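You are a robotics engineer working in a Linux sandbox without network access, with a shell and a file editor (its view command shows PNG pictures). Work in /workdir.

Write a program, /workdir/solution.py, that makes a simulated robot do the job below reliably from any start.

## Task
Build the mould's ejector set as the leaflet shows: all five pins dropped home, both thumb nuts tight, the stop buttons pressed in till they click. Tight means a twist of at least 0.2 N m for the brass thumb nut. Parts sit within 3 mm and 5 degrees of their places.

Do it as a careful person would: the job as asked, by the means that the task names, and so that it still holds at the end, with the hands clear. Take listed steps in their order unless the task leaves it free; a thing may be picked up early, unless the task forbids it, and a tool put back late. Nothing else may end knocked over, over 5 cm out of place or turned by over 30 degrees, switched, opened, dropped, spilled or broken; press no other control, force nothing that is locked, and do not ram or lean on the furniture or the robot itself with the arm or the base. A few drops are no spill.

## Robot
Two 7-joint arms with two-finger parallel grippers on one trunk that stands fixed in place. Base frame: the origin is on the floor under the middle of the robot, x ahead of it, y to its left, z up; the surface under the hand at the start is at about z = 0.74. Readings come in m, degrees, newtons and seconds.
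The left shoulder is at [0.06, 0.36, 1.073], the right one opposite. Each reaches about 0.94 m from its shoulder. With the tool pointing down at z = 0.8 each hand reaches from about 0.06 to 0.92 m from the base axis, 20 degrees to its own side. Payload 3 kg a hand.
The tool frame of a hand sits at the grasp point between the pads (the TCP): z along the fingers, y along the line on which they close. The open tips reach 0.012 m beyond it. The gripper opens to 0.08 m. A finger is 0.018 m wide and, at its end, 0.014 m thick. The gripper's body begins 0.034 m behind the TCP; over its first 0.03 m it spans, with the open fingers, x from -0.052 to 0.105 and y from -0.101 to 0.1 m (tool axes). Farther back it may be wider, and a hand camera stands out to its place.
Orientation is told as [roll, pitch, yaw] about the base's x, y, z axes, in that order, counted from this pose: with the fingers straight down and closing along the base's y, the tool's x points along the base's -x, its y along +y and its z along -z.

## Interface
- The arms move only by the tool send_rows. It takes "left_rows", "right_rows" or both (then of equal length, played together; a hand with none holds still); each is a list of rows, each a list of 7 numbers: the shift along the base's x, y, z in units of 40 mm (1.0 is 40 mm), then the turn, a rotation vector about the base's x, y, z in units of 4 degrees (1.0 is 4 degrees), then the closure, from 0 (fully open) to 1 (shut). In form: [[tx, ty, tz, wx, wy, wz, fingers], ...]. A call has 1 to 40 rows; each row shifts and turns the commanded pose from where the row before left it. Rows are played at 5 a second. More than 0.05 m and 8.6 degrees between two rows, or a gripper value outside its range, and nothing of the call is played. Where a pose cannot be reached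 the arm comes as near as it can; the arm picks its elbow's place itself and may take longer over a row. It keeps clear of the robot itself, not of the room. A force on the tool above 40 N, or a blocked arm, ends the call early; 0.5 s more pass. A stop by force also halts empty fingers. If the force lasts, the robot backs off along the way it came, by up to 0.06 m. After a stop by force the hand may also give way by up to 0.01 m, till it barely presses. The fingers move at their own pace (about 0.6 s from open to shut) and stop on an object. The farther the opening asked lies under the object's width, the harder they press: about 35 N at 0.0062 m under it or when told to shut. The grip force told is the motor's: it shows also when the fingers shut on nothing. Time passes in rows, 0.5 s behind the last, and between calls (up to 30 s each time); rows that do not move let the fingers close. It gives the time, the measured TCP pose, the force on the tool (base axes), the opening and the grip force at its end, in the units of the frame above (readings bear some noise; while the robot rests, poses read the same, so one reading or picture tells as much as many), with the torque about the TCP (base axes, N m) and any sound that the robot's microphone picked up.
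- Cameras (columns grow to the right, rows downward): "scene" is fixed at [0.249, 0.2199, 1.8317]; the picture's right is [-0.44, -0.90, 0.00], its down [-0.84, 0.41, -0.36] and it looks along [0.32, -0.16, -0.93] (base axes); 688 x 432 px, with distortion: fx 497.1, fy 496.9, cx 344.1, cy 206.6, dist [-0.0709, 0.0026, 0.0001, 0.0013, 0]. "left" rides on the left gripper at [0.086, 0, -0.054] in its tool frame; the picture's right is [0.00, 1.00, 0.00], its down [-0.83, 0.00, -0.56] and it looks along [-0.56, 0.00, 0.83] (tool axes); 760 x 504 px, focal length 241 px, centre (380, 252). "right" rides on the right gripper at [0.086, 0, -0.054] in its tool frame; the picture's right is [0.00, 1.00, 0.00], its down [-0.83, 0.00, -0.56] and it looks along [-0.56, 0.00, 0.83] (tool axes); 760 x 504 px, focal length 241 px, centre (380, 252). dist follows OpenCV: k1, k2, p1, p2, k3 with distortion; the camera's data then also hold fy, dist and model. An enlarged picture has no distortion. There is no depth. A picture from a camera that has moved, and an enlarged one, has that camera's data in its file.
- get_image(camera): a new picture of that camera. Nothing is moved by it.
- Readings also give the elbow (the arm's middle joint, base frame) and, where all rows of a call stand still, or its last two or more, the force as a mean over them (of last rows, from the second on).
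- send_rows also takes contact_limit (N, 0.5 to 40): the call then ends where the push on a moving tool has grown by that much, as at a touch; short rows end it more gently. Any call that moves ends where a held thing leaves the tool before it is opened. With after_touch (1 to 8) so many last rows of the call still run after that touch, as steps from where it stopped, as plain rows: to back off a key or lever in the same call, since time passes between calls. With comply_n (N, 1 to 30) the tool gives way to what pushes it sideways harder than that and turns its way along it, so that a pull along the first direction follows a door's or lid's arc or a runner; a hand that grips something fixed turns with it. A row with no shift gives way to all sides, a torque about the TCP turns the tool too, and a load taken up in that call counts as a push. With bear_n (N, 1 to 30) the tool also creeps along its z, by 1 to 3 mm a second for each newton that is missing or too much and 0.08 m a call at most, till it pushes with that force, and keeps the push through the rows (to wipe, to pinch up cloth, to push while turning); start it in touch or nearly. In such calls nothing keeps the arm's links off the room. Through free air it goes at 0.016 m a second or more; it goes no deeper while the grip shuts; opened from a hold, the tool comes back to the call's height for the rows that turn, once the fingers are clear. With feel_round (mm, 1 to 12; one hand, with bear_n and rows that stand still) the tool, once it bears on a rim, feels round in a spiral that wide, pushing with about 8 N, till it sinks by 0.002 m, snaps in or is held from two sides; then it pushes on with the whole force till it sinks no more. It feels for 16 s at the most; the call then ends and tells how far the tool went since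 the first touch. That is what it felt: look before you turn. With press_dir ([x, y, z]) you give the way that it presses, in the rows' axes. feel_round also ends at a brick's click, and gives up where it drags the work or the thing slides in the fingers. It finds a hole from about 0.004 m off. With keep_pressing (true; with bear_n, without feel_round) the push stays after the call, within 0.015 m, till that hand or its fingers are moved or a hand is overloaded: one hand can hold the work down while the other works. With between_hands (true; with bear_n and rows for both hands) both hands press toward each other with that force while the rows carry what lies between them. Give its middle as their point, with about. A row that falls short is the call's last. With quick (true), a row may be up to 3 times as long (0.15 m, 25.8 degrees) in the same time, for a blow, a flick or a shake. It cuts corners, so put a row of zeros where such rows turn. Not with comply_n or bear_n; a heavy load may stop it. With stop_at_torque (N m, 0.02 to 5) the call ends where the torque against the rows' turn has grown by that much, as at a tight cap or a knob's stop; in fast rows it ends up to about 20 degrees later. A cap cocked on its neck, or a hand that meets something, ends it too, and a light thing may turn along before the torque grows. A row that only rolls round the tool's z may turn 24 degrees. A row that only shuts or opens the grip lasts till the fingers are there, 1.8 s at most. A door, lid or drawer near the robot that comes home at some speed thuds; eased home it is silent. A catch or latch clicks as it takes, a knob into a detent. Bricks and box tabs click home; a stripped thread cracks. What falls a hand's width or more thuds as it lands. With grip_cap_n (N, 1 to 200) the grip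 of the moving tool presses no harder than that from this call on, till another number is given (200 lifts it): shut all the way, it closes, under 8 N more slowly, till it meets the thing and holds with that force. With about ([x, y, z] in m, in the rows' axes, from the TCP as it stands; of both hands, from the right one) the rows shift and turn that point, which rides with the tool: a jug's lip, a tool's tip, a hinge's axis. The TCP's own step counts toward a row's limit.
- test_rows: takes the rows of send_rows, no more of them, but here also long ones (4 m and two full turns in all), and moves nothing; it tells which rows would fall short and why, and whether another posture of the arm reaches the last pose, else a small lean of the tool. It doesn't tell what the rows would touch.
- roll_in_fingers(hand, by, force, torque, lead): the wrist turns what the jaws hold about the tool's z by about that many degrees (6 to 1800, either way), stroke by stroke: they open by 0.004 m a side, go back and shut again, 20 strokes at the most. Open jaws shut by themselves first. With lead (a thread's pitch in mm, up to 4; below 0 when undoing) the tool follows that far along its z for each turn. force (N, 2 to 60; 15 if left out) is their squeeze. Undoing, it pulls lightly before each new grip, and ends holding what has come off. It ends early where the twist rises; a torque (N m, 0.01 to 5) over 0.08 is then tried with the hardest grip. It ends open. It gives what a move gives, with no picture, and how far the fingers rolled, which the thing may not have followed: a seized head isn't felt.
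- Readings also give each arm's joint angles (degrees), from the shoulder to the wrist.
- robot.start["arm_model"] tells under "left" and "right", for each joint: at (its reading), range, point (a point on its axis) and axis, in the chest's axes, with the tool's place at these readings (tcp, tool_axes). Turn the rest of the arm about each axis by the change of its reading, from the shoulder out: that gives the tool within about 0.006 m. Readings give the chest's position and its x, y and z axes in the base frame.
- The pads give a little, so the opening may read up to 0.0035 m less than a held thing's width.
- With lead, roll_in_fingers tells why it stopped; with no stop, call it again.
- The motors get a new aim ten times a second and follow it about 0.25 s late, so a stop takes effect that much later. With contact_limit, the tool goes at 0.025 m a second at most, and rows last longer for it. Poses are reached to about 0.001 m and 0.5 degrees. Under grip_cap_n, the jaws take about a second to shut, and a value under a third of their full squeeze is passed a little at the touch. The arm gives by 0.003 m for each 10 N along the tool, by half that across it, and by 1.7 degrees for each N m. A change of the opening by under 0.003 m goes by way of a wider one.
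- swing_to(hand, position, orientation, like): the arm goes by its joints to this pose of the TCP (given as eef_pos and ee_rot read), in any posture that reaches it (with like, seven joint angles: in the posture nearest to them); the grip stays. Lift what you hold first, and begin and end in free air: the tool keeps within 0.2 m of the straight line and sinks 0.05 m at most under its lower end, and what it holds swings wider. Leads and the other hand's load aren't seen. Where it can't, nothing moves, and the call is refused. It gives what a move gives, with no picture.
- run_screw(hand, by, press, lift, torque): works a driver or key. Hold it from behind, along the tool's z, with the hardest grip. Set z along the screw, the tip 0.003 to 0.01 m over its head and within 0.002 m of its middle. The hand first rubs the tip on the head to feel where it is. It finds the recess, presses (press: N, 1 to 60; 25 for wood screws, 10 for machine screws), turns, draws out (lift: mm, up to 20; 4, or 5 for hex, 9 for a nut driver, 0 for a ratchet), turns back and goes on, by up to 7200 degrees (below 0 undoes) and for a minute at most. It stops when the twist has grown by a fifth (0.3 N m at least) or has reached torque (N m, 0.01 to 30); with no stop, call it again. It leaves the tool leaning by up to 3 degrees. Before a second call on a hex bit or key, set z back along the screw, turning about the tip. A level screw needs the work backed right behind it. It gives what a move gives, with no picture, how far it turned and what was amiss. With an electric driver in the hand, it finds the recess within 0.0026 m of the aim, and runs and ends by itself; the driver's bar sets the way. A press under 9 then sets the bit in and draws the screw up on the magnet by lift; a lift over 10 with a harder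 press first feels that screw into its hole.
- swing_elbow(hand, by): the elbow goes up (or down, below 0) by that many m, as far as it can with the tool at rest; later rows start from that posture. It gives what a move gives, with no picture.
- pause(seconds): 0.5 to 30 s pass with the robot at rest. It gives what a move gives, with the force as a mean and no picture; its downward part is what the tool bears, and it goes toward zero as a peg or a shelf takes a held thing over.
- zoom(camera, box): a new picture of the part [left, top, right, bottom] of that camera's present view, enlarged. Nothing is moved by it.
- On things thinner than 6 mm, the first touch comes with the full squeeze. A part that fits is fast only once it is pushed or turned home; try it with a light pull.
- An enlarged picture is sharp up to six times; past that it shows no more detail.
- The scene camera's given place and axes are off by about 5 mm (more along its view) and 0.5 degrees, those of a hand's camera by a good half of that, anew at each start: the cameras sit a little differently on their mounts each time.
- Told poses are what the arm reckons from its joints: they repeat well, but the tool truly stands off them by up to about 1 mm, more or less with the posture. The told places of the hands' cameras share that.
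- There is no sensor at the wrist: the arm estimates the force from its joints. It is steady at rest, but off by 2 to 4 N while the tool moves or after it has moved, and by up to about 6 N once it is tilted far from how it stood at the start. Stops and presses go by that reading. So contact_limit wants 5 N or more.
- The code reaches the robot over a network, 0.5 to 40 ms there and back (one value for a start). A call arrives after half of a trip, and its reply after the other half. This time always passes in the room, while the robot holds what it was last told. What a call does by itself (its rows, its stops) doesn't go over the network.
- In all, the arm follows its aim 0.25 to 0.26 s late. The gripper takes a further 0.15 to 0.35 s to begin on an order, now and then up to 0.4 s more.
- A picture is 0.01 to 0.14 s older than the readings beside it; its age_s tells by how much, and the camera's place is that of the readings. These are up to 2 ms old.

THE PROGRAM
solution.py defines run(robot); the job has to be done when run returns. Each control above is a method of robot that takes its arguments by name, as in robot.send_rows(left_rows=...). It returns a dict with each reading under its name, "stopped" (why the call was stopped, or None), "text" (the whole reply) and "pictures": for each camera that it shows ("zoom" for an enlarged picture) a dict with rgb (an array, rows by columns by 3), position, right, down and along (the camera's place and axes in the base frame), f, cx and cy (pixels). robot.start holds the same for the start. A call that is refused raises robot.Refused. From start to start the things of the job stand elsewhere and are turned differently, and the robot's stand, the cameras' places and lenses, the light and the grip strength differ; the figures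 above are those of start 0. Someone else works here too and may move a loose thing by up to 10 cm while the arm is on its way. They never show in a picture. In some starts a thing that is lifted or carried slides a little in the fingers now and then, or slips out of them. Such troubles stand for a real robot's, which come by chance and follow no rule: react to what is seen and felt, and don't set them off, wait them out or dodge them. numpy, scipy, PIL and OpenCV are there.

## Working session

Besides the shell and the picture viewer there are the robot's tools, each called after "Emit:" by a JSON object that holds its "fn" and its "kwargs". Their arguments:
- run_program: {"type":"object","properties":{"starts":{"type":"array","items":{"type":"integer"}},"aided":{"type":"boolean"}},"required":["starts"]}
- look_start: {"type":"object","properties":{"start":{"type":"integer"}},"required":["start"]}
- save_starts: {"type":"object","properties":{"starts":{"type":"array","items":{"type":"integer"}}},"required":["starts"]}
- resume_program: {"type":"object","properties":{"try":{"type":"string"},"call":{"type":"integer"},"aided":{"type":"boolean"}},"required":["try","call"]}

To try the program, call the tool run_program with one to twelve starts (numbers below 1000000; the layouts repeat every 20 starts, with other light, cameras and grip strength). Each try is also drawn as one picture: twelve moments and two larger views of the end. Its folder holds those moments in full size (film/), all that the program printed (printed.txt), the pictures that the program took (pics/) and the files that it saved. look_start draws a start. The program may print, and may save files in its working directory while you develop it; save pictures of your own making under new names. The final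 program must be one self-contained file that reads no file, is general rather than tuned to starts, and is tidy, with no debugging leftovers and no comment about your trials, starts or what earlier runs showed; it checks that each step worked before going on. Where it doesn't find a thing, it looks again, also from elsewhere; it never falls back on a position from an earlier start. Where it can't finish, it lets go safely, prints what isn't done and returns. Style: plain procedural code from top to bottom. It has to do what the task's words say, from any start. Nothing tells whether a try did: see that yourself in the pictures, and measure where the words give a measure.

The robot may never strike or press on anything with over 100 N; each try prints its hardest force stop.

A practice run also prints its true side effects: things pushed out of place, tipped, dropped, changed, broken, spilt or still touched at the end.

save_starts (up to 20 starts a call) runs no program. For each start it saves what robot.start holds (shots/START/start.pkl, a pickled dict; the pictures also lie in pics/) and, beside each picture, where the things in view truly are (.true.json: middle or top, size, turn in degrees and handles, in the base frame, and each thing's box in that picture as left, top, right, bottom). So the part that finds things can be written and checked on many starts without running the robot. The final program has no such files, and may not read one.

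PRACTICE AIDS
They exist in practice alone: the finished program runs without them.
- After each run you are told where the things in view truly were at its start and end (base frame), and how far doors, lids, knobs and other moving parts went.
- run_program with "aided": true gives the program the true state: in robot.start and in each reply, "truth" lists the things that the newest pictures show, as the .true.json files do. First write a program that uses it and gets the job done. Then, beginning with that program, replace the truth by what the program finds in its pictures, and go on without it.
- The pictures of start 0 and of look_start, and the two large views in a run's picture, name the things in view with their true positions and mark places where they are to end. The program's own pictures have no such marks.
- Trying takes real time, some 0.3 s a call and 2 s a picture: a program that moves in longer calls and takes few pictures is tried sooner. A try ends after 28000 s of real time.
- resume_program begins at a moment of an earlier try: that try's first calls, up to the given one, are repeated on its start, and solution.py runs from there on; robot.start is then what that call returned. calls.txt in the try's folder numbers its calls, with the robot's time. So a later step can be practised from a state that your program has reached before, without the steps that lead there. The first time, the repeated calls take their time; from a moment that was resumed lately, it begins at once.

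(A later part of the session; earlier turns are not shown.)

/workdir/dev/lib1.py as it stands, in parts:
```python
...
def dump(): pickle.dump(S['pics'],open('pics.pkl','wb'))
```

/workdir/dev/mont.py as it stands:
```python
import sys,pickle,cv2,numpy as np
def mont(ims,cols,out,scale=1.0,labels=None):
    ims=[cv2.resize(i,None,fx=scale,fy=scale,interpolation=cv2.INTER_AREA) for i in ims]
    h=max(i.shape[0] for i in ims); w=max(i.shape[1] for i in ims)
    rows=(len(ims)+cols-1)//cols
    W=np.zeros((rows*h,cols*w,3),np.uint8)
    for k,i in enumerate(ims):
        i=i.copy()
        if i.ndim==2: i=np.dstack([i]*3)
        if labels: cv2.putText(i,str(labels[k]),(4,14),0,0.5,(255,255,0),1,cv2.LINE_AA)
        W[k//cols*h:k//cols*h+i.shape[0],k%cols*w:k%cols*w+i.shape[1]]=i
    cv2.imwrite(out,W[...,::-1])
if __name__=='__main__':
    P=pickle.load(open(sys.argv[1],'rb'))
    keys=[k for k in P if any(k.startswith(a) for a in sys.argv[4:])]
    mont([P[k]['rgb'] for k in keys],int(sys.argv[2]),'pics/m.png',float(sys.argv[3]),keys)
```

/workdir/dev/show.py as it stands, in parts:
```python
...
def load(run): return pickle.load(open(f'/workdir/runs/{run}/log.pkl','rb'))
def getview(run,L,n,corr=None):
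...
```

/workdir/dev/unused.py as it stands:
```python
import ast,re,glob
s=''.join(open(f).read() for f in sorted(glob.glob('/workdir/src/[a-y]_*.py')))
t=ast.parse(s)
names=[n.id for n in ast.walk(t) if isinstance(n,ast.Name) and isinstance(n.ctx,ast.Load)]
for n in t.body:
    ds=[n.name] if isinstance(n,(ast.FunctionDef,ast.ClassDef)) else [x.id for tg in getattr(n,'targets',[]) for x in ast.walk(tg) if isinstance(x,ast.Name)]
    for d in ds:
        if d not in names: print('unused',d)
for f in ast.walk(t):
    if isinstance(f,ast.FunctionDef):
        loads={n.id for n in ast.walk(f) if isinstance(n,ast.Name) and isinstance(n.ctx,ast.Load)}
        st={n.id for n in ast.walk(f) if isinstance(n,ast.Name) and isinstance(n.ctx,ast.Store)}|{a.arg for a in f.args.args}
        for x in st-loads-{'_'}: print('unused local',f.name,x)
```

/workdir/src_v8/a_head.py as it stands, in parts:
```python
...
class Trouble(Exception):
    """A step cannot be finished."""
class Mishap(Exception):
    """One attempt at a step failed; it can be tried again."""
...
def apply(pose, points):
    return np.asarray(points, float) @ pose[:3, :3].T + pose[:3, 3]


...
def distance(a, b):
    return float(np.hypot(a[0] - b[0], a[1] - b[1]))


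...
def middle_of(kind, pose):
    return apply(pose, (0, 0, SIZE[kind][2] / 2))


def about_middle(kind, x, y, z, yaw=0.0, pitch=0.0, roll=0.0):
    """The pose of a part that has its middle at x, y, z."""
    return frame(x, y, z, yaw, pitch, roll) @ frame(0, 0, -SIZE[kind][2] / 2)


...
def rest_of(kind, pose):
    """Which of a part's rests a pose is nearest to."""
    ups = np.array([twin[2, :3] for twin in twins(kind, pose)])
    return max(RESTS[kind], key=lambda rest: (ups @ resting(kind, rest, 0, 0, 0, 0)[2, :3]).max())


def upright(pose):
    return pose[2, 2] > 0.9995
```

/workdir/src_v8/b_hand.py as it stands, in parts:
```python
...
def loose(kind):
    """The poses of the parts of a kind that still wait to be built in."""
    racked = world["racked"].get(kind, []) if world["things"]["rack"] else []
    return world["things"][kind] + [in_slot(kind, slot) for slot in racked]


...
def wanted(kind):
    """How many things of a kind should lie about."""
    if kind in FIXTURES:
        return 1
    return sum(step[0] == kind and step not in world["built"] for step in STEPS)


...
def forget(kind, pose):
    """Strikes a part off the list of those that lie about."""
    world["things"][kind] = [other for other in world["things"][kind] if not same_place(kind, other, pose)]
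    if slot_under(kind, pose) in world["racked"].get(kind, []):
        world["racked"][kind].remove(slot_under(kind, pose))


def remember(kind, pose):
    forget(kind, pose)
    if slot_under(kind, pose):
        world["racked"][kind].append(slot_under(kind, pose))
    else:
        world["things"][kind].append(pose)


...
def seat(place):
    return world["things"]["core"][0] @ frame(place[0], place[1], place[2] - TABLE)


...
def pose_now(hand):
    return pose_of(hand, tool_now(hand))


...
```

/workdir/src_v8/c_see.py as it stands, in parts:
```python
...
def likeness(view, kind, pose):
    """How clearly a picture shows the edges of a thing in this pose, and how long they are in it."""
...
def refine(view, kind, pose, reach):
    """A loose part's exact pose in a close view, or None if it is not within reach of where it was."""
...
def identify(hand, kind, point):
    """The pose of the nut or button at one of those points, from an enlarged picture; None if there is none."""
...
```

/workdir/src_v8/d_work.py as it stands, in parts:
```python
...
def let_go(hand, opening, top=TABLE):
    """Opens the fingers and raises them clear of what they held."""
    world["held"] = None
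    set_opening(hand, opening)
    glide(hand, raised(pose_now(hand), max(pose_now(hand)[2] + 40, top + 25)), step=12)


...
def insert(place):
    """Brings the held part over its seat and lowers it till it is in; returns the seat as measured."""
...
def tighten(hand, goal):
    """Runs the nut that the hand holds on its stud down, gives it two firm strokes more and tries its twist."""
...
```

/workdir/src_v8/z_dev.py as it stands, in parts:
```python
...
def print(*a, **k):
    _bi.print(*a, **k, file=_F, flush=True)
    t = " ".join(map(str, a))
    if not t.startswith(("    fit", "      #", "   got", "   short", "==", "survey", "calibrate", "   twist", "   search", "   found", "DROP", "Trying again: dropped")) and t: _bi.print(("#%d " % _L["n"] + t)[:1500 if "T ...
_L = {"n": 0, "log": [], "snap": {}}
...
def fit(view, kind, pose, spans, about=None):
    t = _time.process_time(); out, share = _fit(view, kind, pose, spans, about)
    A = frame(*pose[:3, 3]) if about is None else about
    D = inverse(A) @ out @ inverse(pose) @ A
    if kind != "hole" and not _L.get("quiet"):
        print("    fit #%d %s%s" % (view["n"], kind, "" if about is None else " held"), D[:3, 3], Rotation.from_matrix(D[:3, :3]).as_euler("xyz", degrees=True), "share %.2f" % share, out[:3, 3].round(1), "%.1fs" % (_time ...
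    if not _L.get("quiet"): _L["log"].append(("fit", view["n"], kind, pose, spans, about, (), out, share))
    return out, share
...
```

```bash
cd /workdir; cat > dev/t60.py <<'EOF'
import sys; sys.path.insert(0,'/workdir/dev')
from show import *
import time
part=int(sys.argv[1]); R=[]
runs=[d.split('/')[-1] for d in sorted(glob.glob('/workdir/runs/0[345]*'))]
for run in runs[part::2]:
    try: L=load(run)
    except Exception: continue
    for e in L['log']:
        if e[0]=='fit' and e[2] in HEADED and e[4][0] in (3,8) and abs(e[3][2,2])>0.99:
            kind=e[2]; mid=middle_of(kind,e[3])
            if mid[2]>800 or (kind=='button' and 775<mid[2]<785): continue
            if kind=='nut' and e[3][2,2]>0 and run<'039' and not run.startswith(('031','032','033','035')): continue
            try: v=getview(run,L,e[1])
            except Exception as x: continue
            world['things']={k:[] for k in SIZE}; world['built']=[]
            seen,share=e[7],e[8]
            a=likeness(v,kind,seen)
            if not(share>0.6 or a[0]>0.2): continue
            fl=seen@about_middle(kind,0,0,SIZE[kind][2]/2,0,180)
            fl,fs=fit(v,kind,fl,(7,7,0,0,0,0)); b=likeness(v,kind,fl)
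            T=[t for c in L['log'] if c[0]=='call' and c[1]==e[1] for t in c[4].get('truth',[]) if kind in t['name'] and distance(1000*np.array(t['centre']),middle_of(kind,seen))<15]
            R.append((run,e[1],kind,e[4][0],round(e[3][2,2]),share,*a,fs,*b,T[0]['tilt'] if T else -1))
pickle.dump(R,open('/tmp/flip%d.pkl'%part,'wb'))
EOF
(timeout 550 python3 dev/t60.py 0 & timeout 550 python3 dev/t60.py 1; wait); python3 - <<'EOF'
import pickle,numpy as np
R=pickle.load(open('/tmp/flip0.pkl','rb'))+pickle.load(open('/tmp/flip1.pkl','rb'))
for kind in('nut','button'):
  for reach in (3,8):
    for up in (1,-1):
        S=[r for r in R if r[2:5]==(kind,reach,up)]
        if not S: continue
        A=np.array([r[5:] for r in S]); ratio=A[:,4]*A[:,5]/(A[:,1]*A[:,2])
        print(kind,reach,up,len(S),'share',np.percentile(A[:,0],[0,5,50]).round(2),'clar',np.percentile(A[:,1],[0,5,50]).round(2),'flip share',np.percentile(A[:,3],[50,95,100]).round(2),'clar',np.percentile(A[:,4],[50,95,100]).round(2),'ratio',np.percentile(ratio,[50,90,95,99,100]).round(2))
        for r,q in zip(S,ratio):
            if q>0.85 or q<-3: print('     ',r[:2],np.round(r[5:],2),round(q,2))
EOF
```

```text
nut 3 1 266 share [0.48 0.85 0.94] clar [0.13 0.33 0.38] flip share [0.39 0.43 0.89] clar [-0.    0.06  0.41] ratio [-0.01  0.17  0.2   2.81  3.12]
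      ('032_start10', 130) [6.2000e-01 1.6000e-01 8.0903e+02 8.6000e-01 3.2000e-01 1.1954e+03
 1.8000e+02] 2.93
      ('032_start6', 128) [6.10000e-01 1.30000e-01 8.12740e+02 8.20000e-01 2.90000e-01 1.18012e+03
 1.80000e+02] 3.12
      ('032_start11', 81) [5.90000e-01 2.20000e-01 8.16030e+02 8.70000e-01 4.10000e-01 1.20195e+03
 1.80000e+02] 2.78
      ('032_start5', 230) [4.80000e-01 2.10000e-01 8.07230e+02 8.90000e-01 4.10000e-01 1.19292e+03
 1.80000e+02] 2.85
nut 3 -1 16 share [0.9  0.9  0.94] clar [0.54 0.55 0.55] flip share [0.74 0.77 0.78] clar [0.44 0.46 0.46] ratio [0.51 0.52 0.52 0.53 0.53]
nut 8 1 300 share [0.39 0.52 0.65] clar [-0.01  0.27  0.49] flip share [0.38 0.48 0.71] clar [0.19 0.3  0.39] ratio [ 0.58  0.64  1.3   1.88 36.75]
      ('032_start0', 147) [  0.72   0.45 107.38   0.53   0.39 161.51 180.  ] 1.31
      ('032_start0', 164) [  0.66   0.26 121.38   0.61   0.26 180.75 180.  ] 1.5
      ('032_start0', 173) [  0.62   0.28 121.95   0.63   0.27 181.66 180.  ] 1.44
      ('032_start0', 182) [  0.67   0.3  121.66   0.68   0.32 181.22 180.  ] 1.6
      ('032_start0', 191) [  0.67   0.28 121.83   0.71   0.3  181.5  180.  ] 1.62
      ('032_start0', 200) [  0.66   0.29 122.38   0.64   0.3  182.29 180.  ] 1.56
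      ('032_start0', 209) [  0.7    0.27 122.33   0.65   0.31 182.21 180.  ] 1.69
      ('032_start0', 218) [  0.67   0.27 121.08   0.67   0.3  180.33 180.  ] 1.65
      ('032_start10', 127) [  0.75   0.39 107.04   0.67   0.34 159.47 180.  ] 1.3
      ('032_start2', 121) [  0.72   0.37 104.54   0.63   0.39 157.28 180.  ] 1.6
      ('032_start6', 125) [  0.72   0.39 105.93   0.64   0.35 157.71 180.  ] 1.33
      ('032_start8', 161) [  0.73   0.43 106.54   0.64   0.37 158.68 180.  ] 1.29
      ('032_start8', 171) [  0.77   0.44 106.41   0.62   0.37 158.49 180.  ] 1.24
      ('032_start8', 186) [  0.75   0.44 106.38   0.64   0.39 158.46 180.  ] 1.33
      ('033_start0', 244) [ 9.7000e-01  2.0000e-02  1.0796e+02  1.9000e-01 -1.3000e-01  1.6030e+02
  0.0000e+00] -12.19
      ('033_start0', 249) [ 9.1000e-01 -0.0000e+00  1.0771e+02  1.9000e-01 -1.0000e-01  1.5986e+02
  0.0000e+00] 36.75
      ('033_start0', 254) [ 8.8000e-01  1.0000e-02  1.0783e+02  1.7000e-01 -1.1000e-01  1.6015e+02
  0.0000e+00] -32.92
      ('033_start0', 259) [ 7.9000e-01  1.0000e-02  1.0794e+02  1.9000e-01 -1.1000e-01  1.6027e+02
  0.0000e+00] -14.2
      ('033_start0', 264) [ 9.4000e-01  0.0000e+00  1.0791e+02  1.8000e-01 -1.1000e-01  1.6019e+02
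  0.0000e+00] -36.52
      ('033_start0', 269) [ 9.4000e-01  0.0000e+00  1.0746e+02  1.9000e-01 -1.3000e-01  1.5951e+02
  0.0000e+00] -454.37
      ('033_start0', 274) [ 9.4000e-01  1.0000e-02  1.0794e+02  1.9000e-01 -1.0000e-01  1.6022e+02
  0.0000e+00] -10.25
      ('033_start0', 279) [ 9.4000e-01  2.0000e-02  1.0783e+02  2.0000e-01 -9.0000e-02  1.6006e+02
  0.0000e+00] -8.14
      ('033_start0', 284) [ 1.0000e+00  0.0000e+00  1.0781e+02  1.9000e-01 -1.1000e-01  1.5999e+02
  0.0000e+00] -36.38
      ('033_start0', 290) [ 9.4000e-01 -1.0000e-02  1.0762e+02  1.8000e-01 -1.0000e-01  1.5971e+02
  0.0000e+00] 20.46
      ('033_start0', 295) [ 9.4000e-01 -0.0000e+00  1.0766e+02  1.7000e-01 -1.0000e-01  1.5982e+02
  0.0000e+00] 31.07
      ('033_start0', 300) [ 9.4000e-01  1.0000e-02  1.0771e+02  1.8000e-01 -1.1000e-01  1.5989e+02
  0.0000e+00] -23.09
      ('032_start11', 78) [  0.78   0.46 103.18   0.4    0.34 155.11 180.  ] 1.09
      ('032_start5', 227) [  0.78   0.46 106.58   0.43   0.34 158.66 180.  ] 1.11
      ('032_start5', 243) [  0.72   0.45 106.66   0.48   0.33 158.75 180.  ] 1.11
      ('032_start9', 171) [  0.75   0.42 105.87   0.64   0.37 159.23 180.  ] 1.31
nut 8 -1 17 share [0.5  0.51 0.54] clar [0.3  0.33 0.37] flip share [0.57 0.6  0.6 ] clar [0.44 0.45 0.45] ratio [0.78 0.85 0.87 0.89 0.89]
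      ('033_start3', 272) [  0.52   0.34 156.22   0.57   0.45 105.04 180.  ] 0.89
      ('033_start3', 321) [  0.52   0.35 157.64   0.58   0.45 105.96 180.  ] 0.86
button 3 1 22 share [0.59 0.61 0.85] clar [0.05 0.06 0.15] flip share [0.46 0.84 0.84] clar [-0.12  0.28  0.3 ] ratio [-0.96  4.15  5.03  7.39  8.  ]
      ('030_start42', 369) [ 0.59  0.36 56.31  0.44  0.23 75.11 -1.  ] 0.86
      ('032_start1', 91) [6.1000e-01 5.0000e-02 5.9707e+02 8.2000e-01 3.0000e-01 7.1685e+02
 1.8000e+02] 8.0
      ('032_start1', 102) [6.100e-01 8.000e-02 6.012e+02 8.400e-01 2.800e-01 7.512e+02 1.800e+02] 4.51
      ('032_start1', 122) [6.6000e-01 6.0000e-02 5.9991e+02 8.4000e-01 2.7000e-01 7.1822e+02
 1.8000e+02] 5.06
button 3 -1 40 share [0.64 0.64 0.83] clar [0.09 0.1  0.24] flip share [0.62 0.77 0.79] clar [0.17 0.26 0.28] ratio [0.32 0.67 0.7  0.79 0.8 ]
button 8 1 38 share [0.57 0.64 0.74] clar [0.21 0.24 0.36] flip share [0.61 0.69 0.71] clar [0.28 0.37 0.38] ratio [1.24 2.04 2.33 2.34 2.35]
      ('032_start0', 48) [  0.7    0.24  60.74   0.64   0.37  90.94 180.  ] 2.33
      ('032_start0', 58) [  0.7    0.23  60.2    0.68   0.36  90.15 180.  ] 2.35
      ('032_start0', 68) [  0.7    0.37  60.24   0.64   0.37  90.54 180.  ] 1.5
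      ('032_start0', 79) [  0.7    0.34  59.72   0.64   0.33  89.74 180.  ] 1.45
      ('032_start0', 93) [  0.68   0.27  59.77   0.71   0.34  89.43 180.  ] 1.92
      ('032_start0', 101) [  0.7    0.36  60.68   0.67   0.35  91.2  180.  ] 1.43
      ('032_start0', 111) [  0.75   0.33  60.02   0.67   0.36  90.16 180.  ] 1.66
      ('032_start0', 121) [  0.7    0.25  60.23   0.65   0.38  90.18 180.  ] 2.31
      ('032_start8', 46) [  0.68   0.34  60.53   0.64   0.31  90.6  180.  ] 1.35
      ('032_start8', 56) [  0.7    0.34  58.94   0.67   0.34  88.56 180.  ] 1.5
      ('032_start8', 68) [  0.72   0.34  59.48   0.67   0.36  89.34 180.  ] 1.58
      ('032_start1', 45) [  0.78   0.33  60.87   0.63   0.32  91.14 180.  ] 1.47
      ('032_start1', 55) [  0.75   0.28  60.12   0.64   0.36  89.93 180.  ] 1.92
      ('032_start1', 65) [  0.75   0.36  59.98   0.6    0.35  90.02 180.  ] 1.49
      ('032_start1', 76) [  0.72   0.34  60.05   0.68   0.29  90.2  180.  ] 1.26
      ('032_start1', 88) [  0.72   0.34  60.18   0.69   0.29  90.02 180.  ] 1.27
      ('032_start1', 99) [  0.68   0.33  60.22   0.71   0.26  90.11 180.  ] 1.21
      ('032_start1', 109) [  0.62   0.31  60.27   0.62   0.28  90.16 180.  ] 1.37
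      ('032_start1', 119) [  0.65   0.31  59.63   0.64   0.3   89.18 180.  ] 1.47
      ('032_start3', 52) [  0.57   0.21  60.19   0.62   0.32  90.03 180.  ] 2.33
      ('033_start1', 389) [ 0.78  0.41 60.24  0.56  0.24 90.83  0.  ] 0.88
      ('033_start11', 340) [  0.86   0.51  67.92   0.57   0.29 104.     0.  ] 0.87
button 8 -1 40 share [0. 0. 0.] clar [0.2  0.23 0.3 ] flip share [0.58 0.82 0.88] clar [0.33 0.42 0.45] ratio [0.74 0.91 1.   1.33 1.45]
      ('032_start10', 46) [ 0.46  0.2  91.91  0.88  0.45 60.95  0.  ] 1.45
      ('033_start6', 436) [  0.     0.25  92.03   0.72   0.37  61.12 180.  ] 0.99
      ('033_start3', 571) [ 0.    0.22 90.13  0.58  0.38 59.76 -1.  ] 1.14
      ('033_start3', 603) [ 0.    0.27 90.2   0.56  0.38 59.74 -1.  ] 0.93
      ('033_start3', 614) [ 0.    0.27 89.75  0.6   0.37 59.48 -1.  ] 0.91
      ('033_start5', 431) [  0.     0.23  91.69   0.76   0.31  60.71 180.  ] 0.88
```

```bash
cd /workdir; python3 - <<'EOF'
import pickle,numpy as np
R=pickle.load(open('/tmp/flip0.pkl','rb'))+pickle.load(open('/tmp/flip1.pkl','rb'))
for r in R:
    if 10<r[-1]<170: print(r[:5],np.round(r[5:],2).tolist())
EOF
cat dev/mk.py; sed -n 200,363p src/b_hand.py
```

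```text
"""mk.py [final | RUN CALL]: writes solution.py from src/"""
import glob,sys,pickle
fs=sorted(glob.glob('/workdir/src/[a-y]_*.py'))
s=''.join(open(f).read() for f in fs)
if sys.argv[1:]!=['final']:
    z=open('/workdir/src/z_dev.py').read()
    if len(sys.argv)>2:
        L=pickle.load(open(f'/workdir/runs/{sys.argv[1]}/log.pkl','rb')); n=int(sys.argv[2])
        z=z.replace('_RESUME = None','_RESUME = (%d, %r)'%(n,pickle.dumps(L['snap'][n])))
    s+=z
open('/workdir/solution.py','w').write(s)
compile(s,'solution.py','exec')
    """A cost for a pose of the hand: infinite if it cannot be taken, small if there is room all round."""
    cost = strain(hand, tool) if lean(tool) < 70 else np.inf
    if cost == np.inf:
        return cost
    room = gaps(apply(tool, points), blocks)
    if room.min() < 1:
        return np.inf
    failures = sum(distance(tool[:, 3], other[:, 3]) < 20 and np.trace(tool[:3, :3].T @ other[:3, :3]) > 2.85
                   for name, other in world["failed"] if name == hand)
    return cost + lean(tool) / 5 + 25 * failures + (np.maximum(14 - room[1:], 0) ** 2).sum() / 6


# ---------------------------------------------------------------- moving

def tool_now(hand):
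    reading = world["reading"]
    roll, pitch, yaw = reading[hand + "_ee_rot"]
    return tool_of([*(1000 * np.array(reading[hand + "_eef_pos"])), yaw, pitch, roll])


def pose_now(hand):
    return pose_of(hand, tool_now(hand))


def opening_now(hand):
    return 1000 * world["reading"][hand + "_width"]


def load_of(hand):
    return world["held"] if world["held"] and world["held"]["hand"] == hand else None


def rows_along(hand, poses, step, turn):
    """Rows that lead through the poses in straight lines, with a short rest at each."""
    rows, closure = [], world["closure"][hand]
    for a, b in zip(poses, poses[1:]):
        count = int(np.ceil(max(np.linalg.norm(b[:3] - a[:3]) / step, abs(b[3:] - a[3:]).sum() / turn, 1e-3)))
        tools = [tool_of(a + (b - a) * k / count) for k in range(count + 1)]
        for last, tool in zip(tools, tools[1:]):
            spin = Rotation.from_matrix(tool[:3, :3] @ last[:3, :3].T).as_rotvec(degrees=True)
            rows.append([*((tool[:3, 3] - last[:3, 3]) / 40).tolist(), *(spin / 4).tolist(), closure])
        rows.append([0.0] * 6 + [closure])
    return rows


def play(hand, rows, **options):
    """Sends rows; says whether they ran to their end. A part that leaves the fingers is a mishap."""
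    for first in range(0, len(rows), 40):
        before = tool_now(hand)[:3, 3]
        reply = world["robot"].send_rows(**{hand + "_rows": rows[first:first + 40]}, **options)
        world["reading"] = reply
        heard = " ".join(re.findall(r"heard:.*", reply["text"]))
        world["clicks"] += len(re.findall(r"snap|click", heard)) - heard.count("pop")
        held = load_of(hand)
        if held and ("left the tool" in reply["text"] or opening_now(hand) < held["least"] - 1):
            world["held"], world["lost_at"] = None, (tool_now(hand)[:3, 3] + before) / 2
            raise Mishap("the %s slipped out of the fingers" % held["kind"])
        if reply["stopped"]:
            return False
    return True


def stay(hand, count, **options):
    return play(hand, [[0.0] * 6 + [world["closure"][hand]]] * count, **options)


def glide(hand, *poses, step=36, turn=8, **options):
    return play(hand, rows_along(hand, [pose_now(hand), *poses], step, turn), **options)


def raised(pose, z):
    return np.array([pose[0], pose[1], z, *pose[3:]])


def set_opening(hand, opening):
    world["closure"][hand] = float(np.clip(1 - opening / 80, 0, 1))
    stay(hand, 2)


def settle(hand, pose, tip=(0, 0, 0), within=0.3):
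    """Nudges the hand until a point that rides with it is where this pose puts it."""
    for _ in range(5):
        now = pose_now(hand)
        miss = apply(tool_of(pose), tip) - apply(tool_now(hand), tip)
        if np.hypot(miss[0], miss[1]) < within:
            break
        glide(hand, now + [*(0.7 * miss), *(0.5 * (pose - now)[3:] * (abs(pose - now)[3:] > 0.3))])


def carried_points(hand):
    points = hand_points(round(max(opening_now(hand), 80 * (1 - world["closure"][hand]))))
    held = load_of(hand)
    if held:
        points = np.r_[points, apply(held["grip"], box_points(*bounds(held["kind"]), 9))]
    return points


def route(hand, start, goal):
    """Poses that lead up, across over everything in the way, and down to the goal."""
    points, blocks = carried_points(hand), obstacles()
    if distance(start, goal) > 120:
        blocks[0, 6] += SIZE["rail"][2]  # a loose part may have been put in the way
    count = int(max(distance(start, goal) / 15, abs(goal - start)[3:].sum() / 8)) + 2
    need = np.minimum(14, 4 + np.minimum(np.arange(count), np.arange(count)[::-1]) * 4)
    for z in np.arange(min(start[2], goal[2]), 1300, 15):
        up, over_goal = raised(start, max(z, start[2])), raised(goal, max(z, goal[2]))
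        across = np.linspace(up, over_goal, count)
        if all(gaps(apply(tool_of(pose), points), blocks).min() >= least for pose, least in zip(across, need)):
            break
    return [up] * int(z > start[2]) + [over_goal] * int(z > goal[2]) + [goal]


def clear_of_all(hand, pose):
    """The pose, raised till the hand and what it holds have room."""
    points, blocks = carried_points(hand), obstacles()
    while gaps(apply(tool_of(pose), points), blocks).min() < 10:
        pose = raised(pose, pose[2] + 5)
    return pose


def winding(hand):
    """How far the upper arm is turned about itself; with much of that, the shoulder soon comes to its stop."""
    return abs(world["reading"][hand + "_joint angles"][2])


def park(hand):
    """Takes a hand to its rest at the side, and there unwinds the arm."""
    robot, goal = world["robot"], np.array([430, 520 * SIDE[hand], 1080, 0, 0, 0], float)
    with contextlib.suppress(robot.Refused):
        if glide(hand, *route(hand, pose_now(hand), goal)) and winding(hand) > 25:
            world["reading"] = robot.swing_to(hand=hand, position=(goal[:3] / 1000).tolist(),
                                              orientation=[0, 0, 0], like=UNWOUND)


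def change_to(hand):
    """Gets the other hand out of this one's way."""
    if world["busy"] != hand:
        park(world["busy"])
        world["busy"] = hand


def head_for(hand, goal):
    """Takes a hand through free air toward a pose; says whether it got there."""
    change_to(hand)
    glide(hand, *route(hand, pose_now(hand), goal))
    miss = abs(pose_now(hand) - goal)
    return miss[:3].max() < 4 and miss[3:].max() < 2


def travel(hand, goal):
    if not (head_for(hand, goal) or head_for(hand, goal)):
        world["failed"].append((hand, tool_of(goal)))
        raise Mishap("the %s hand did not get to its place" % hand)


def in_reach(hand, tool):
    """Asks the robot whether the hand can go from where it is to over this pose and down to it."""
    change_to(hand)
    pose = pose_of(hand, tool)
    rows = rows_along(hand, [pose_now(hand), raised(pose, pose[2] + 70), pose], 150, 30)
    reply = world["robot"].test_rows(**{hand + "_rows": [row for row in rows if any(row[:6])]})
    return "fall short" not in reply["text"]
```

```bash
cd /workdir; python3 - <<'EOF'
import sys; sys.path.insert(0,'dev'); from ed import sub
sub('C','''def confirm(view, kind, pose, reach):
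''','''def turned_over(view, pose):
    """The pose of a standing nut the other way up, if a view shows that more clearly; else None."""
    other = fit(view, "nut", pose @ about_middle("nut", 0, 0, SIZE["nut"][2] / 2, 0, 180), (7, 7, 0, 0, 0, 0))[0]
    clarity, length = likeness(view, "nut", other)
    return other if clarity > 0.2 and clarity * length > 1.25 * np.prod(likeness(view, "nut", pose)) else None


def confirm(view, kind, pose, reach):
''')
sub('C','''    seen = refine(view, kind, pose, reach)
    forget(kind, pose)
''','''    seen = refine(view, kind, pose, reach)
    other = turned_over(view, seen) if kind == "nut" and seen is not None and abs(seen[2, 2]) > 0.99 else None
    forget(kind, pose)
    if other is not None:
        remember(kind, other)
        raise Mishap("the nut lies the other way up")
''')
sub('D','''        turned += max(high - pose_now(hand)[3], 12)
    raise Trouble("the nut does not come tight")
''','''        turned += max(high - pose_now(hand)[3], 12)
    let_go(hand, 36)
    seen = identify(hand, "nut", apply(goal, (0, 0, 8)))
    if seen is None or upright(seen):
        raise Trouble("the nut does not come tight")
    remember("nut", seen)
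    raise Mishap("the nut sits upside down on its stud")
''')
EOF
python3 dev/mk.py; cat >> solution.py <<'EOF'
_b2 = build
def build(kind, place):
    _L["snap"][_L["n"]] = _copy.deepcopy({k: v for k, v in world.items() if k not in ("robot", "reading")})
    raise Trouble("stop here")
EOF
```

```text
(no output)
```

Emit:
{"fn": "resume_program", "kwargs": {"try": "051_start141", "call": 1}}

```text
start 141: the program ran to its end; ended at 63 s after 32 calls; force stops 0; side effects: none; picture: runs/053_start141/film.png
truly, at the start (base frame, m): mould core plate middle [0.461, 0.079, 0.803], turned -51.0 degrees; ejector pin middle [0.647, -0.101, 0.79], turned -92.0 degrees; ejector pin middle [0.645, -0.151, 0.79], turned -92.0 degrees; ejector pin middle [0.644, -0.201, 0.79], turned -92.0 degrees; ejector pin middle [0.643, -0.251, 0.79], turned -92.0 degrees; bronze sprue pin middle [0.597, -0.115, 0.79], turned -92.0 degrees; die spring middle [0.664, 0.014, 0.755], turned -91.0 degrees; spacer rail middle [0.704, 0.476, 0.771], turned -140.0 degrees; die spring middle [0.612, 0.119, 0.755], turned 115.0 degrees; spacer rail middle [0.499, 0.392, 0.771], turned 17.0 degrees; red retainer plate middle [0.679, 0.264, 0.757], turned -96.0 degrees; green back plate middle [0.381, 0.321, 0.746], turned -91.0 degrees; brass thumb nut middle [0.504, -0.251, 0.747], turned 149.0 degrees; black stop button middle [0.595, -0.18, 0.78], turned -92.0 degrees; brass thumb nut middle [0.383, -0.097, 0.747], turned -160.0 degrees; black stop button middle [0.593, -0.235, 0.78], turned -92.0 degrees
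truly, at the end (base frame, m): mould core plate middle [0.461, 0.079, 0.803], turned -51.0 degrees; ejector pin middle [0.647, -0.101, 0.79], turned -92.0 degrees; ejector pin middle [0.645, -0.151, 0.79], turned -92.0 degrees; ejector pin middle [0.644, -0.201, 0.79], turned -92.0 degrees; ejector pin middle [0.643, -0.251, 0.79], turned -92.0 degrees; bronze sprue pin middle [0.597, -0.115, 0.79], turned -92.0 degrees; die spring middle [0.664, 0.014, 0.755], turned -91.0 degrees; spacer rail middle [0.704, 0.476, 0.771], turned -140.0 degrees; die spring middle [0.612, 0.119, 0.755], turned 115.0 degrees; spacer rail middle [0.499, 0.392, 0.771], turned 17.0 degrees; red retainer plate middle [0.679, 0.264, 0.757], turned -96.0 degrees; green back plate middle [0.381, 0.321, 0.746], turned -91.0 degrees; brass thumb nut middle [0.504, -0.251, 0.747], turned 149.0 degrees; black stop button middle [0.595, -0.18, 0.78], turned -92.0 degrees; brass thumb nut middle [0.383, -0.097, 0.747], turned -160.0 degrees; black stop button middle [0.593, -0.235, 0.78], turned -92.0 degrees
#28 Traceback (most recent call last):
  File "solution.py", line 1951, in run
    build(kind, place)
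    ~~~~~^^^^^^^^^^^^^
  File "solution.py", line 2067, in build
    raise Trouble("stop here")
<run_path>.Trouble: stop here

#30 Stopped: stop here.
#30 Not done: the spring at 70, 0 mm from the core plate's middle.
#30 Not done: the spring at -70, 0 mm from the core plate's middle.
#30 Not done: the red at 0, 0 mm from the core plate's middle.
#30 Not done: the pin at 40, 17 mm from the core plate's middle.
#30 Not done: the pin at 40, -17 mm from the core plate's middle.
#30 Not done: the pin at -40, 17 mm from the core plate's middle.
#30 Not done: the pin at -40, -17 mm from the core plate's middle.
#30 Not done: the sprue at 0, 0 mm from the core plate's middle.
#30 Not done: the green at 0, 0 mm from the core plate's middle.
#30 Not done: the nut at 27, 0 mm from the core plate's middle.
#30 Not done: the nut at -27, 0 mm from the core plate's middle.
#30 Not done: the button at 73, -16.5 mm from the core plate's middle.
#30 Not done: the button at -73, 16.5 mm from the core plate's middle.
#30 Not done: the rail at 0, 55 mm from the core plate's middle.
#30 Not done: the rail at 0, -55 mm from the core plate's middle.
#32 calls 32 cpu 8 built 0
```

```bash
cd /workdir; cat > dev/snap141.py <<'EOF'
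import pickle,glob,numpy as np
exec(''.join(open(f).read() for f in sorted(glob.glob('/workdir/src/[a-y]_*.py'))))
L=pickle.load(open('/workdir/runs/053_start141/log.pkl','rb'))
w=L['snap'][28]
w['built']=list(STEPS[:9])
for k in('spring','red','green'): w['things'][k]=[]
w['racked']['pin']=[]; w['racked']['sprue']=[]
w['things']['nut']=[p for p in w['things']['nut'] if p[0,3]<450]
w['lost_at']=np.array([504.,-251,800]); w['busy']='right'; w['closure']={'left':0.175,'right':1.0}
L['snap'][239]=w; L['snap'][431]=w
pickle.dump(L,open('/workdir/runs/053_start141/log.pkl','wb'))
print(w['things']['nut'], w['correction'])
EOF
python3 dev/snap141.py; python3 dev/mk.py 053_start141 239
```

```text
[array([[  1.        ,   0.        ,   0.        , 379.57924896],
       [  0.        ,   1.        ,   0.        , -99.        ],
       [  0.        ,   0.        ,   1.        , 740.        ],
       [  0.        ,   0.        ,   0.        ,   1.        ]])] {'left': array([-1.52483907, -1.26569705,  1.11218954, -0.33552165, -0.0137178 ,
        0.15219968]), 'right': array([-0.1588022 ,  3.06862169,  0.90551448, -0.04814432, -0.20607587,
        0.28649498])}
```

Emit:
{"fn": "resume_program", "kwargs": {"try": "051_start141", "call": 239}}

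```text
start 141: the program ran to its end; ended at 829 s after 302 calls; force stops 0; side effects: none; picture: runs/054_start141/film.png
truly, at the start (base frame, m): mould core plate middle [0.461, 0.079, 0.803], turned -51.0 degrees; ejector pin middle [0.647, -0.101, 0.79], turned -92.0 degrees; ejector pin middle [0.645, -0.151, 0.79], turned -92.0 degrees; ejector pin middle [0.644, -0.201, 0.79], turned -92.0 degrees; ejector pin middle [0.643, -0.251, 0.79], turned -92.0 degrees; bronze sprue pin middle [0.597, -0.115, 0.79], turned -92.0 degrees; die spring middle [0.664, 0.014, 0.755], turned -91.0 degrees; spacer rail middle [0.704, 0.476, 0.771], turned -140.0 degrees; die spring middle [0.612, 0.119, 0.755], turned 115.0 degrees; spacer rail middle [0.499, 0.392, 0.771], turned 17.0 degrees; red retainer plate middle [0.679, 0.264, 0.757], turned -96.0 degrees; green back plate middle [0.381, 0.321, 0.746], turned -91.0 degrees; brass thumb nut middle [0.504, -0.251, 0.747], turned 149.0 degrees; black stop button middle [0.595, -0.18, 0.78], turned -92.0 degrees; brass thumb nut middle [0.383, -0.097, 0.747], turned -160.0 degrees; black stop button middle [0.593, -0.235, 0.78], turned -92.0 degrees
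truly, at the end (base frame, m): mould core plate middle [0.461, 0.079, 0.803], turned -51.0 degrees; ejector pin middle [0.499, 0.059, 0.811], turned -124.0 degrees; ejector pin middle [0.423, 0.1, 0.811], turned -153.0 degrees; ejector pin middle [0.473, 0.038, 0.811], turned -66.0 degrees; ejector pin middle [0.449, 0.121, 0.811], turned -95.0 degrees; bronze sprue pin middle [0.461, 0.079, 0.811], turned 23.0 degrees; die spring middle [0.505, 0.025, 0.828], turned -94.0 degrees; spacer rail middle [0.418, 0.044, 0.844], turned 129.0 degrees; die spring middle [0.417, 0.134, 0.828], turned 115.0 degrees; spacer rail middle [0.503, 0.114, 0.844], turned -51.0 degrees; red retainer plate middle [0.461, 0.079, 0.86], turned -51.0 degrees; green back plate middle [0.46, 0.08, 0.861], turned -51.0 degrees; brass thumb nut middle [0.444, 0.1, 0.874], turned 61.0 degrees; black stop button middle [0.493, 0.012, 0.867], turned -31.0 degrees; brass thumb nut middle [0.478, 0.058, 0.874], turned 170.0 degrees; black stop button middle [0.427, 0.147, 0.867], turned -91.0 degrees
#246 Trying again: the nut lies the other way up
#363 Trying again: the nut is not where it was
#541 calls 541 cpu 30 built 15
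```

```bash
cd /workdir; grep -v "^    fit\|^      #" runs/054_start141/detail.txt | cut -c1-170 | head -60; sed -i 's/L\[.snap.\]\[431\]=w/L["snap"][301]=w/' dev/snap141.py; python3 dev/snap141.py >/dev/null; python3 dev/mk.py 053_start141 301; cat >> solution.py <<'EOF'
_b2 = build
def build(kind, place):
    global NUT_TURN
    NUT_TURN = 0
    world["closure"]["right"] = 1 - 36 / 80
    try:
        tighten("right", seat(place))
    except Mishap as m:
        print("Mishap", m, [(rest_of("nut", p), middle_of("nut", p)) for p in loose("nut")])
    NUT_TURN = 6 * 360.0
    _b2(kind, place)
    raise Trouble("stop here")
EOF
```

```text
== nut (27, 0, 867.0)  #239 t=333
   search #239 nut [ 504. -251.  800.]
   found #241 [('upright', array([ 512., -299.,  748.])), ('upright', array([380., -99., 748.]))]
   got plan #243 nut right rest upright [ 512. -299.  748.] cost 2 
Trying again: the nut lies the other way up
   got plan #248 nut right rest upright [384. -97. 748.] cost 2 
   got #258 right [383.2 -96.7 782.3   0.1  -0.3  -0.1] w 23.7
   short -0.1 True
   twist 0.3
   twist check nut
== nut (-27, 0, 867.0)  #335 t=490
   got plan #339 nut right rest on_head [ 513. -299.  748.] cost 16 aside
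   got #347 right [ 509.5 -297.6  781.   150.5   51.6    0.4] w 23.7
   short -0.4 True
   search #358 nut [ 450. -330.  754.]
   found #360 [('upright', array([ 454., -328.,  748.]))]
Trying again: the nut is not where it was
   got plan #368 nut right rest lying [ 453. -328.  752.] cost 34 
   got #375 right [ 448.1 -324.1  782.1  139.6   35.     0. ] w 24.1
   short -0.1 True
   twist 0.33
   twist check nut
== button (73, -16.5, 858.0)  #449 t=705
   got plan #453 button right rest upright [ 595. -180.  780.] cost 53 
   got #460 right [ 594.5 -179.9  819.5   -1.6    0.2   -0.3] w 14.6
   short -0.8 True
   twist check button
== button (-73, 16.5, 858.0)  #473 t=743
   got plan #475 button right rest upright [ 593. -235.  780.] cost 52 
   got #482 right [ 592.9 -234.7  819.2   58.3   -0.3   -0.1] w 15.0
   short -0.3 True
   twist check button
== rail (0, 55, 813.0)  #495 t=769
   got plan #498 rail left rest upright [499. 392. 771.] cost 36 
   got #505 left [499.6 392.7 826.3  17.3   0.2   0.2] w 17.9
   short 0.4 True
   twist check rail
== rail (0, -55, 813.0)  #520 t=800
   got plan #522 rail left rest upright [704. 476. 771.] cost 37 
   got #530 left [703.4 476.3 825.9  39.8   0.2   0.4] w 17.9
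   short 0.4 True
   twist check rail
calls 541 cpu 30 built 15
```

Emit:
{"fn": "resume_program", "kwargs": {"try": "051_start141", "call": 301, "aided": true}}

```text
start 141: the program ran to its end; ended at 2100 s after 666 calls; force stops 0; side effects: none; picture: runs/055_start141/film.png
truly, at the start (base frame, m): mould core plate middle [0.461, 0.079, 0.803], turned -51.0 degrees; ejector pin middle [0.647, -0.101, 0.79], turned -92.0 degrees; ejector pin middle [0.645, -0.151, 0.79], turned -92.0 degrees; ejector pin middle [0.644, -0.201, 0.79], turned -92.0 degrees; ejector pin middle [0.643, -0.251, 0.79], turned -92.0 degrees; bronze sprue pin middle [0.597, -0.115, 0.79], turned -92.0 degrees; die spring middle [0.664, 0.014, 0.755], turned -91.0 degrees; spacer rail middle [0.704, 0.476, 0.771], turned -140.0 degrees; die spring middle [0.612, 0.119, 0.755], turned 115.0 degrees; spacer rail middle [0.499, 0.392, 0.771], turned 17.0 degrees; red retainer plate middle [0.679, 0.264, 0.757], turned -96.0 degrees; green back plate middle [0.381, 0.321, 0.746], turned -91.0 degrees; brass thumb nut middle [0.504, -0.251, 0.747], turned 149.0 degrees; black stop button middle [0.595, -0.18, 0.78], turned -92.0 degrees; brass thumb nut middle [0.383, -0.097, 0.747], turned -160.0 degrees; black stop button middle [0.593, -0.235, 0.78], turned -92.0 degrees
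truly, at the end (base frame, m): mould core plate middle [0.461, 0.079, 0.803], turned -51.0 degrees; ejector pin middle [0.499, 0.059, 0.811], turned -125.0 degrees; ejector pin middle [0.422, 0.099, 0.811], turned -152.0 degrees; ejector pin middle [0.473, 0.038, 0.811], turned -74.0 degrees; ejector pin middle [0.449, 0.121, 0.811], turned -98.0 degrees; bronze sprue pin middle [0.461, 0.079, 0.811], turned 22.0 degrees; die spring middle [0.504, 0.025, 0.828], turned -94.0 degrees; spacer rail middle [0.704, 0.476, 0.771], turned -140.0 degrees; die spring middle [0.416, 0.134, 0.828], turned 113.0 degrees; spacer rail middle [0.499, 0.392, 0.771], turned 17.0 degrees; red retainer plate middle [0.461, 0.079, 0.86], turned -51.0 degrees; green back plate middle [0.461, 0.079, 0.861], turned -51.0 degrees; brass thumb nut middle [0.432, -0.157, 0.753], turned -89.0 degrees; black stop button middle [0.595, -0.18, 0.78], turned -92.0 degrees; brass thumb nut middle [0.494, -0.393, 0.753], turned 89.0 degrees; black stop button middle [0.593, -0.235, 0.78], turned -92.0 degrees
#305 Mishap the nut sits upside down on its stud [('upright', array([379.58, -99.  , 747.5 ])), ('on_head', array([479.28,  58.49, 874.5 ]))]
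#343 Trying again: the nut does not go in
#388 Trying again: the nut does not go in
#428 Trying again: the nut does not go in
#476 Trying again: the nut does not go in
#498 Trying again: the nut slipped out of the fingers
#535 Trying again: the nut does not go in
#554 Trying again: the nut is not where it was
#587 Trying again: the nut does not go in
#630 Trying again: the nut does not go in
#675 Trying again: the nut does not go in
#716 Trying again: the nut does not go in
#761 Trying again: the nut does not go in
#810 Trying again: the nut does not go in
#855 Trying again: the nut does not go in
#892 Trying again: the nut does not go in
#914 Trying again: the nut slipped out of the fingers
#918 Trying again: the nut lies the other way up
#942 Trying again: the nut is not where it was
#963 Traceback (most recent call last):
  File "solution.py", line 1951, in run
    build(kind, place)
    ~~~~~^^^^^^^^^^^^^
  File "solution.py", line 2074, in build
    _b2(kind, place)
    ~~~^^^^^^^^^^^^^
  File "solution.py", line 2015, in build
    print("== %s %s  #%d t=%.0f" % (kind, place, _L["n"], world["reading"]["clock"])); return _build(kind, place)
                                                                                              ~~~~~~^^^^^^^^^^^^^
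  File "solution.py", line 1893, in build
    raise Trouble("the %s could not be put in" % kind)
<run_path>.Trouble: the nut could not be put in

#965 Stopped: the nut could not be put in.
#965 Not done: the nut at 27, 0 mm from the core plate's middle.
#965 Not done: the nut at -27, 0 mm from the core plate's middle.
#965 Not done: the button at 73, -16.5 mm from the core plate's middle.
#965 Not done: the button at -73, 16.5 mm from the core plate's middle.
#965 Not done: the rail at 0, 55 mm from the core plate's middle.
#965 Not done: the rail at 0, -55 mm from the core plate's middle.
#967 calls 967 cpu 94 built 9
```

```bash
cd /workdir; python3 - <<'EOF'
import sys; sys.path.insert(0,'dev'); from ed import sub
sub('D','''    del options[wanted(kind):]
''','''    del options[wanted(kind):]
    if kind in ROUND:  # one that lies on the seat would be in the way of any other
        options.sort(key=lambda option: distance(middle_of(kind, option[1]), goal[:, 3]) > SIZE[kind][0])
''')
EOF
grep -n 'fetch(' src/d_work.py
python3 dev/mk.py 053_start141 301; cat >> solution.py <<'EOF'
_b2 = build
_p2 = play
def play(hand, rows, **options):
    if _L["n"] > 362 or "feel_round" in options: raise SystemExit
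    return _p2(hand, rows, **options)
_sd = set_down
def set_down(goals):
    _sd(goals); raise SystemExit
def build(kind, place):
    global NUT_TURN
    NUT_TURN = 0
    world["closure"]["right"] = 1 - 36 / 80
    try:
        tighten("right", seat(place))
    except Mishap as m:
        print("Mishap", m, [(rest_of("nut", p), middle_of("nut", p)) for p in loose("nut")])
    NUT_TURN = 6 * 360.0
    _b2(kind, place)
_r2 = run
def run(robot):
    try: _r2(robot)
    except SystemExit: print("ended", _L["n"])
EOF
```

```text
403:def fetch(kind, goal):
683:                fetch("rail", None)
685:            if not fetch(kind, seat(place)):
```

Emit:
{"fn": "resume_program", "kwargs": {"try": "051_start141", "call": 301, "aided": true}}

```text
start 141: the program ran to its end; ended at 501 s after 26 calls; force stops 0; side effects: none; picture: runs/056_start141/film.png
truly, at the start (base frame, m): mould core plate middle [0.461, 0.079, 0.803], turned -51.0 degrees; ejector pin middle [0.647, -0.101, 0.79], turned -92.0 degrees; ejector pin middle [0.645, -0.151, 0.79], turned -92.0 degrees; ejector pin middle [0.644, -0.201, 0.79], turned -92.0 degrees; ejector pin middle [0.643, -0.251, 0.79], turned -92.0 degrees; bronze sprue pin middle [0.597, -0.115, 0.79], turned -92.0 degrees; die spring middle [0.664, 0.014, 0.755], turned -91.0 degrees; spacer rail middle [0.704, 0.476, 0.771], turned -140.0 degrees; die spring middle [0.612, 0.119, 0.755], turned 115.0 degrees; spacer rail middle [0.499, 0.392, 0.771], turned 17.0 degrees; red retainer plate middle [0.679, 0.264, 0.757], turned -96.0 degrees; green back plate middle [0.381, 0.321, 0.746], turned -91.0 degrees; brass thumb nut middle [0.504, -0.251, 0.747], turned 149.0 degrees; black stop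 button middle [0.595, -0.18, 0.78], turned -92.0 degrees; brass thumb nut middle [0.383, -0.097, 0.747], turned -160.0 degrees; black stop button middle [0.593, -0.235, 0.78], turned -92.0 degrees
truly, at the end (base frame, m): mould core plate middle [0.461, 0.079, 0.803], turned -51.0 degrees; ejector pin middle [0.5, 0.059, 0.811], turned -125.0 degrees; ejector pin middle [0.449, 0.121, 0.811], turned -98.0 degrees; die spring middle [0.504, 0.026, 0.828], turned -94.0 degrees; spacer rail middle [0.704, 0.476, 0.771], turned -140.0 degrees; die spring middle [0.417, 0.134, 0.828], turned 115.0 degrees; spacer rail middle [0.499, 0.392, 0.771], turned 17.0 degrees; red retainer plate middle [0.461, 0.079, 0.86], turned -51.0 degrees; green back plate middle [0.461, 0.079, 0.861], turned -51.0 degrees; brass thumb nut middle [0.418, -0.238, 0.753], turned -89.0 degrees; black stop button middle [0.595, -0.18, 0.78], turned -92.0 degrees; brass thumb nut middle [0.383, -0.097, 0.747], turned -160.0 degrees; black stop button middle [0.593, -0.235, 0.78], turned -92.0 degrees; pin block middle [0.621, -0.175, 0.76], turned -92.0 degrees
#305 Mishap the nut sits upside down on its stud [('upright', array([379.58, -99.  , 747.5 ])), ('on_head', array([479.09,  58.52, 874.5 ]))]
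#327 ended 327
```

```bash
cd /workdir; python3 dev/mk.py final; python3 dev/unused.py; grep -n '.\{121,\}' solution.py; cp -r src src_v9; cp solution.py dev/final_057.py; diff dev/final_051.py solution.py; grep -n "open(\|pickle\|truth" solution.py
```

```text
unused run
1162a1163,1169
> def turned_over(view, pose):
>     """The pose of a standing nut the other way up, if a view shows that more clearly; else None."""
>     other = fit(view, "nut", pose @ about_middle("nut", 0, 0, SIZE["nut"][2] / 2, 0, 180), (7, 7, 0, 0, 0, 0))[0]
>     clarity, length = likeness(view, "nut", other)
>     return other if clarity > 0.2 and clarity * length > 1.25 * np.prod(likeness(view, "nut", pose)) else None
> 
> 
1168a1176
>     other = turned_over(view, seen) if kind == "nut" and seen is not None and abs(seen[2, 2]) > 0.99 else None
1169a1178,1180
>     if other is not None:
>         remember(kind, other)
>         raise Mishap("the nut lies the other way up")
1596a1608,1609
>     if kind in ROUND:  # one that lies on the seat would be in the way of any other
>         options.sort(key=lambda option: distance(middle_of(kind, option[1]), goal[:, 3]) > SIZE[kind][0])
1794c1807,1812
<     raise Trouble("the nut does not come tight")
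---
>     let_go(hand, 36)
>     seen = identify(hand, "nut", apply(goal, (0, 0, 8)))
>     if seen is None or upright(seen):
>         raise Trouble("the nut does not come tight")
>     remember("nut", seen)
>     raise Mishap("the nut sits upside down on its stud")
```

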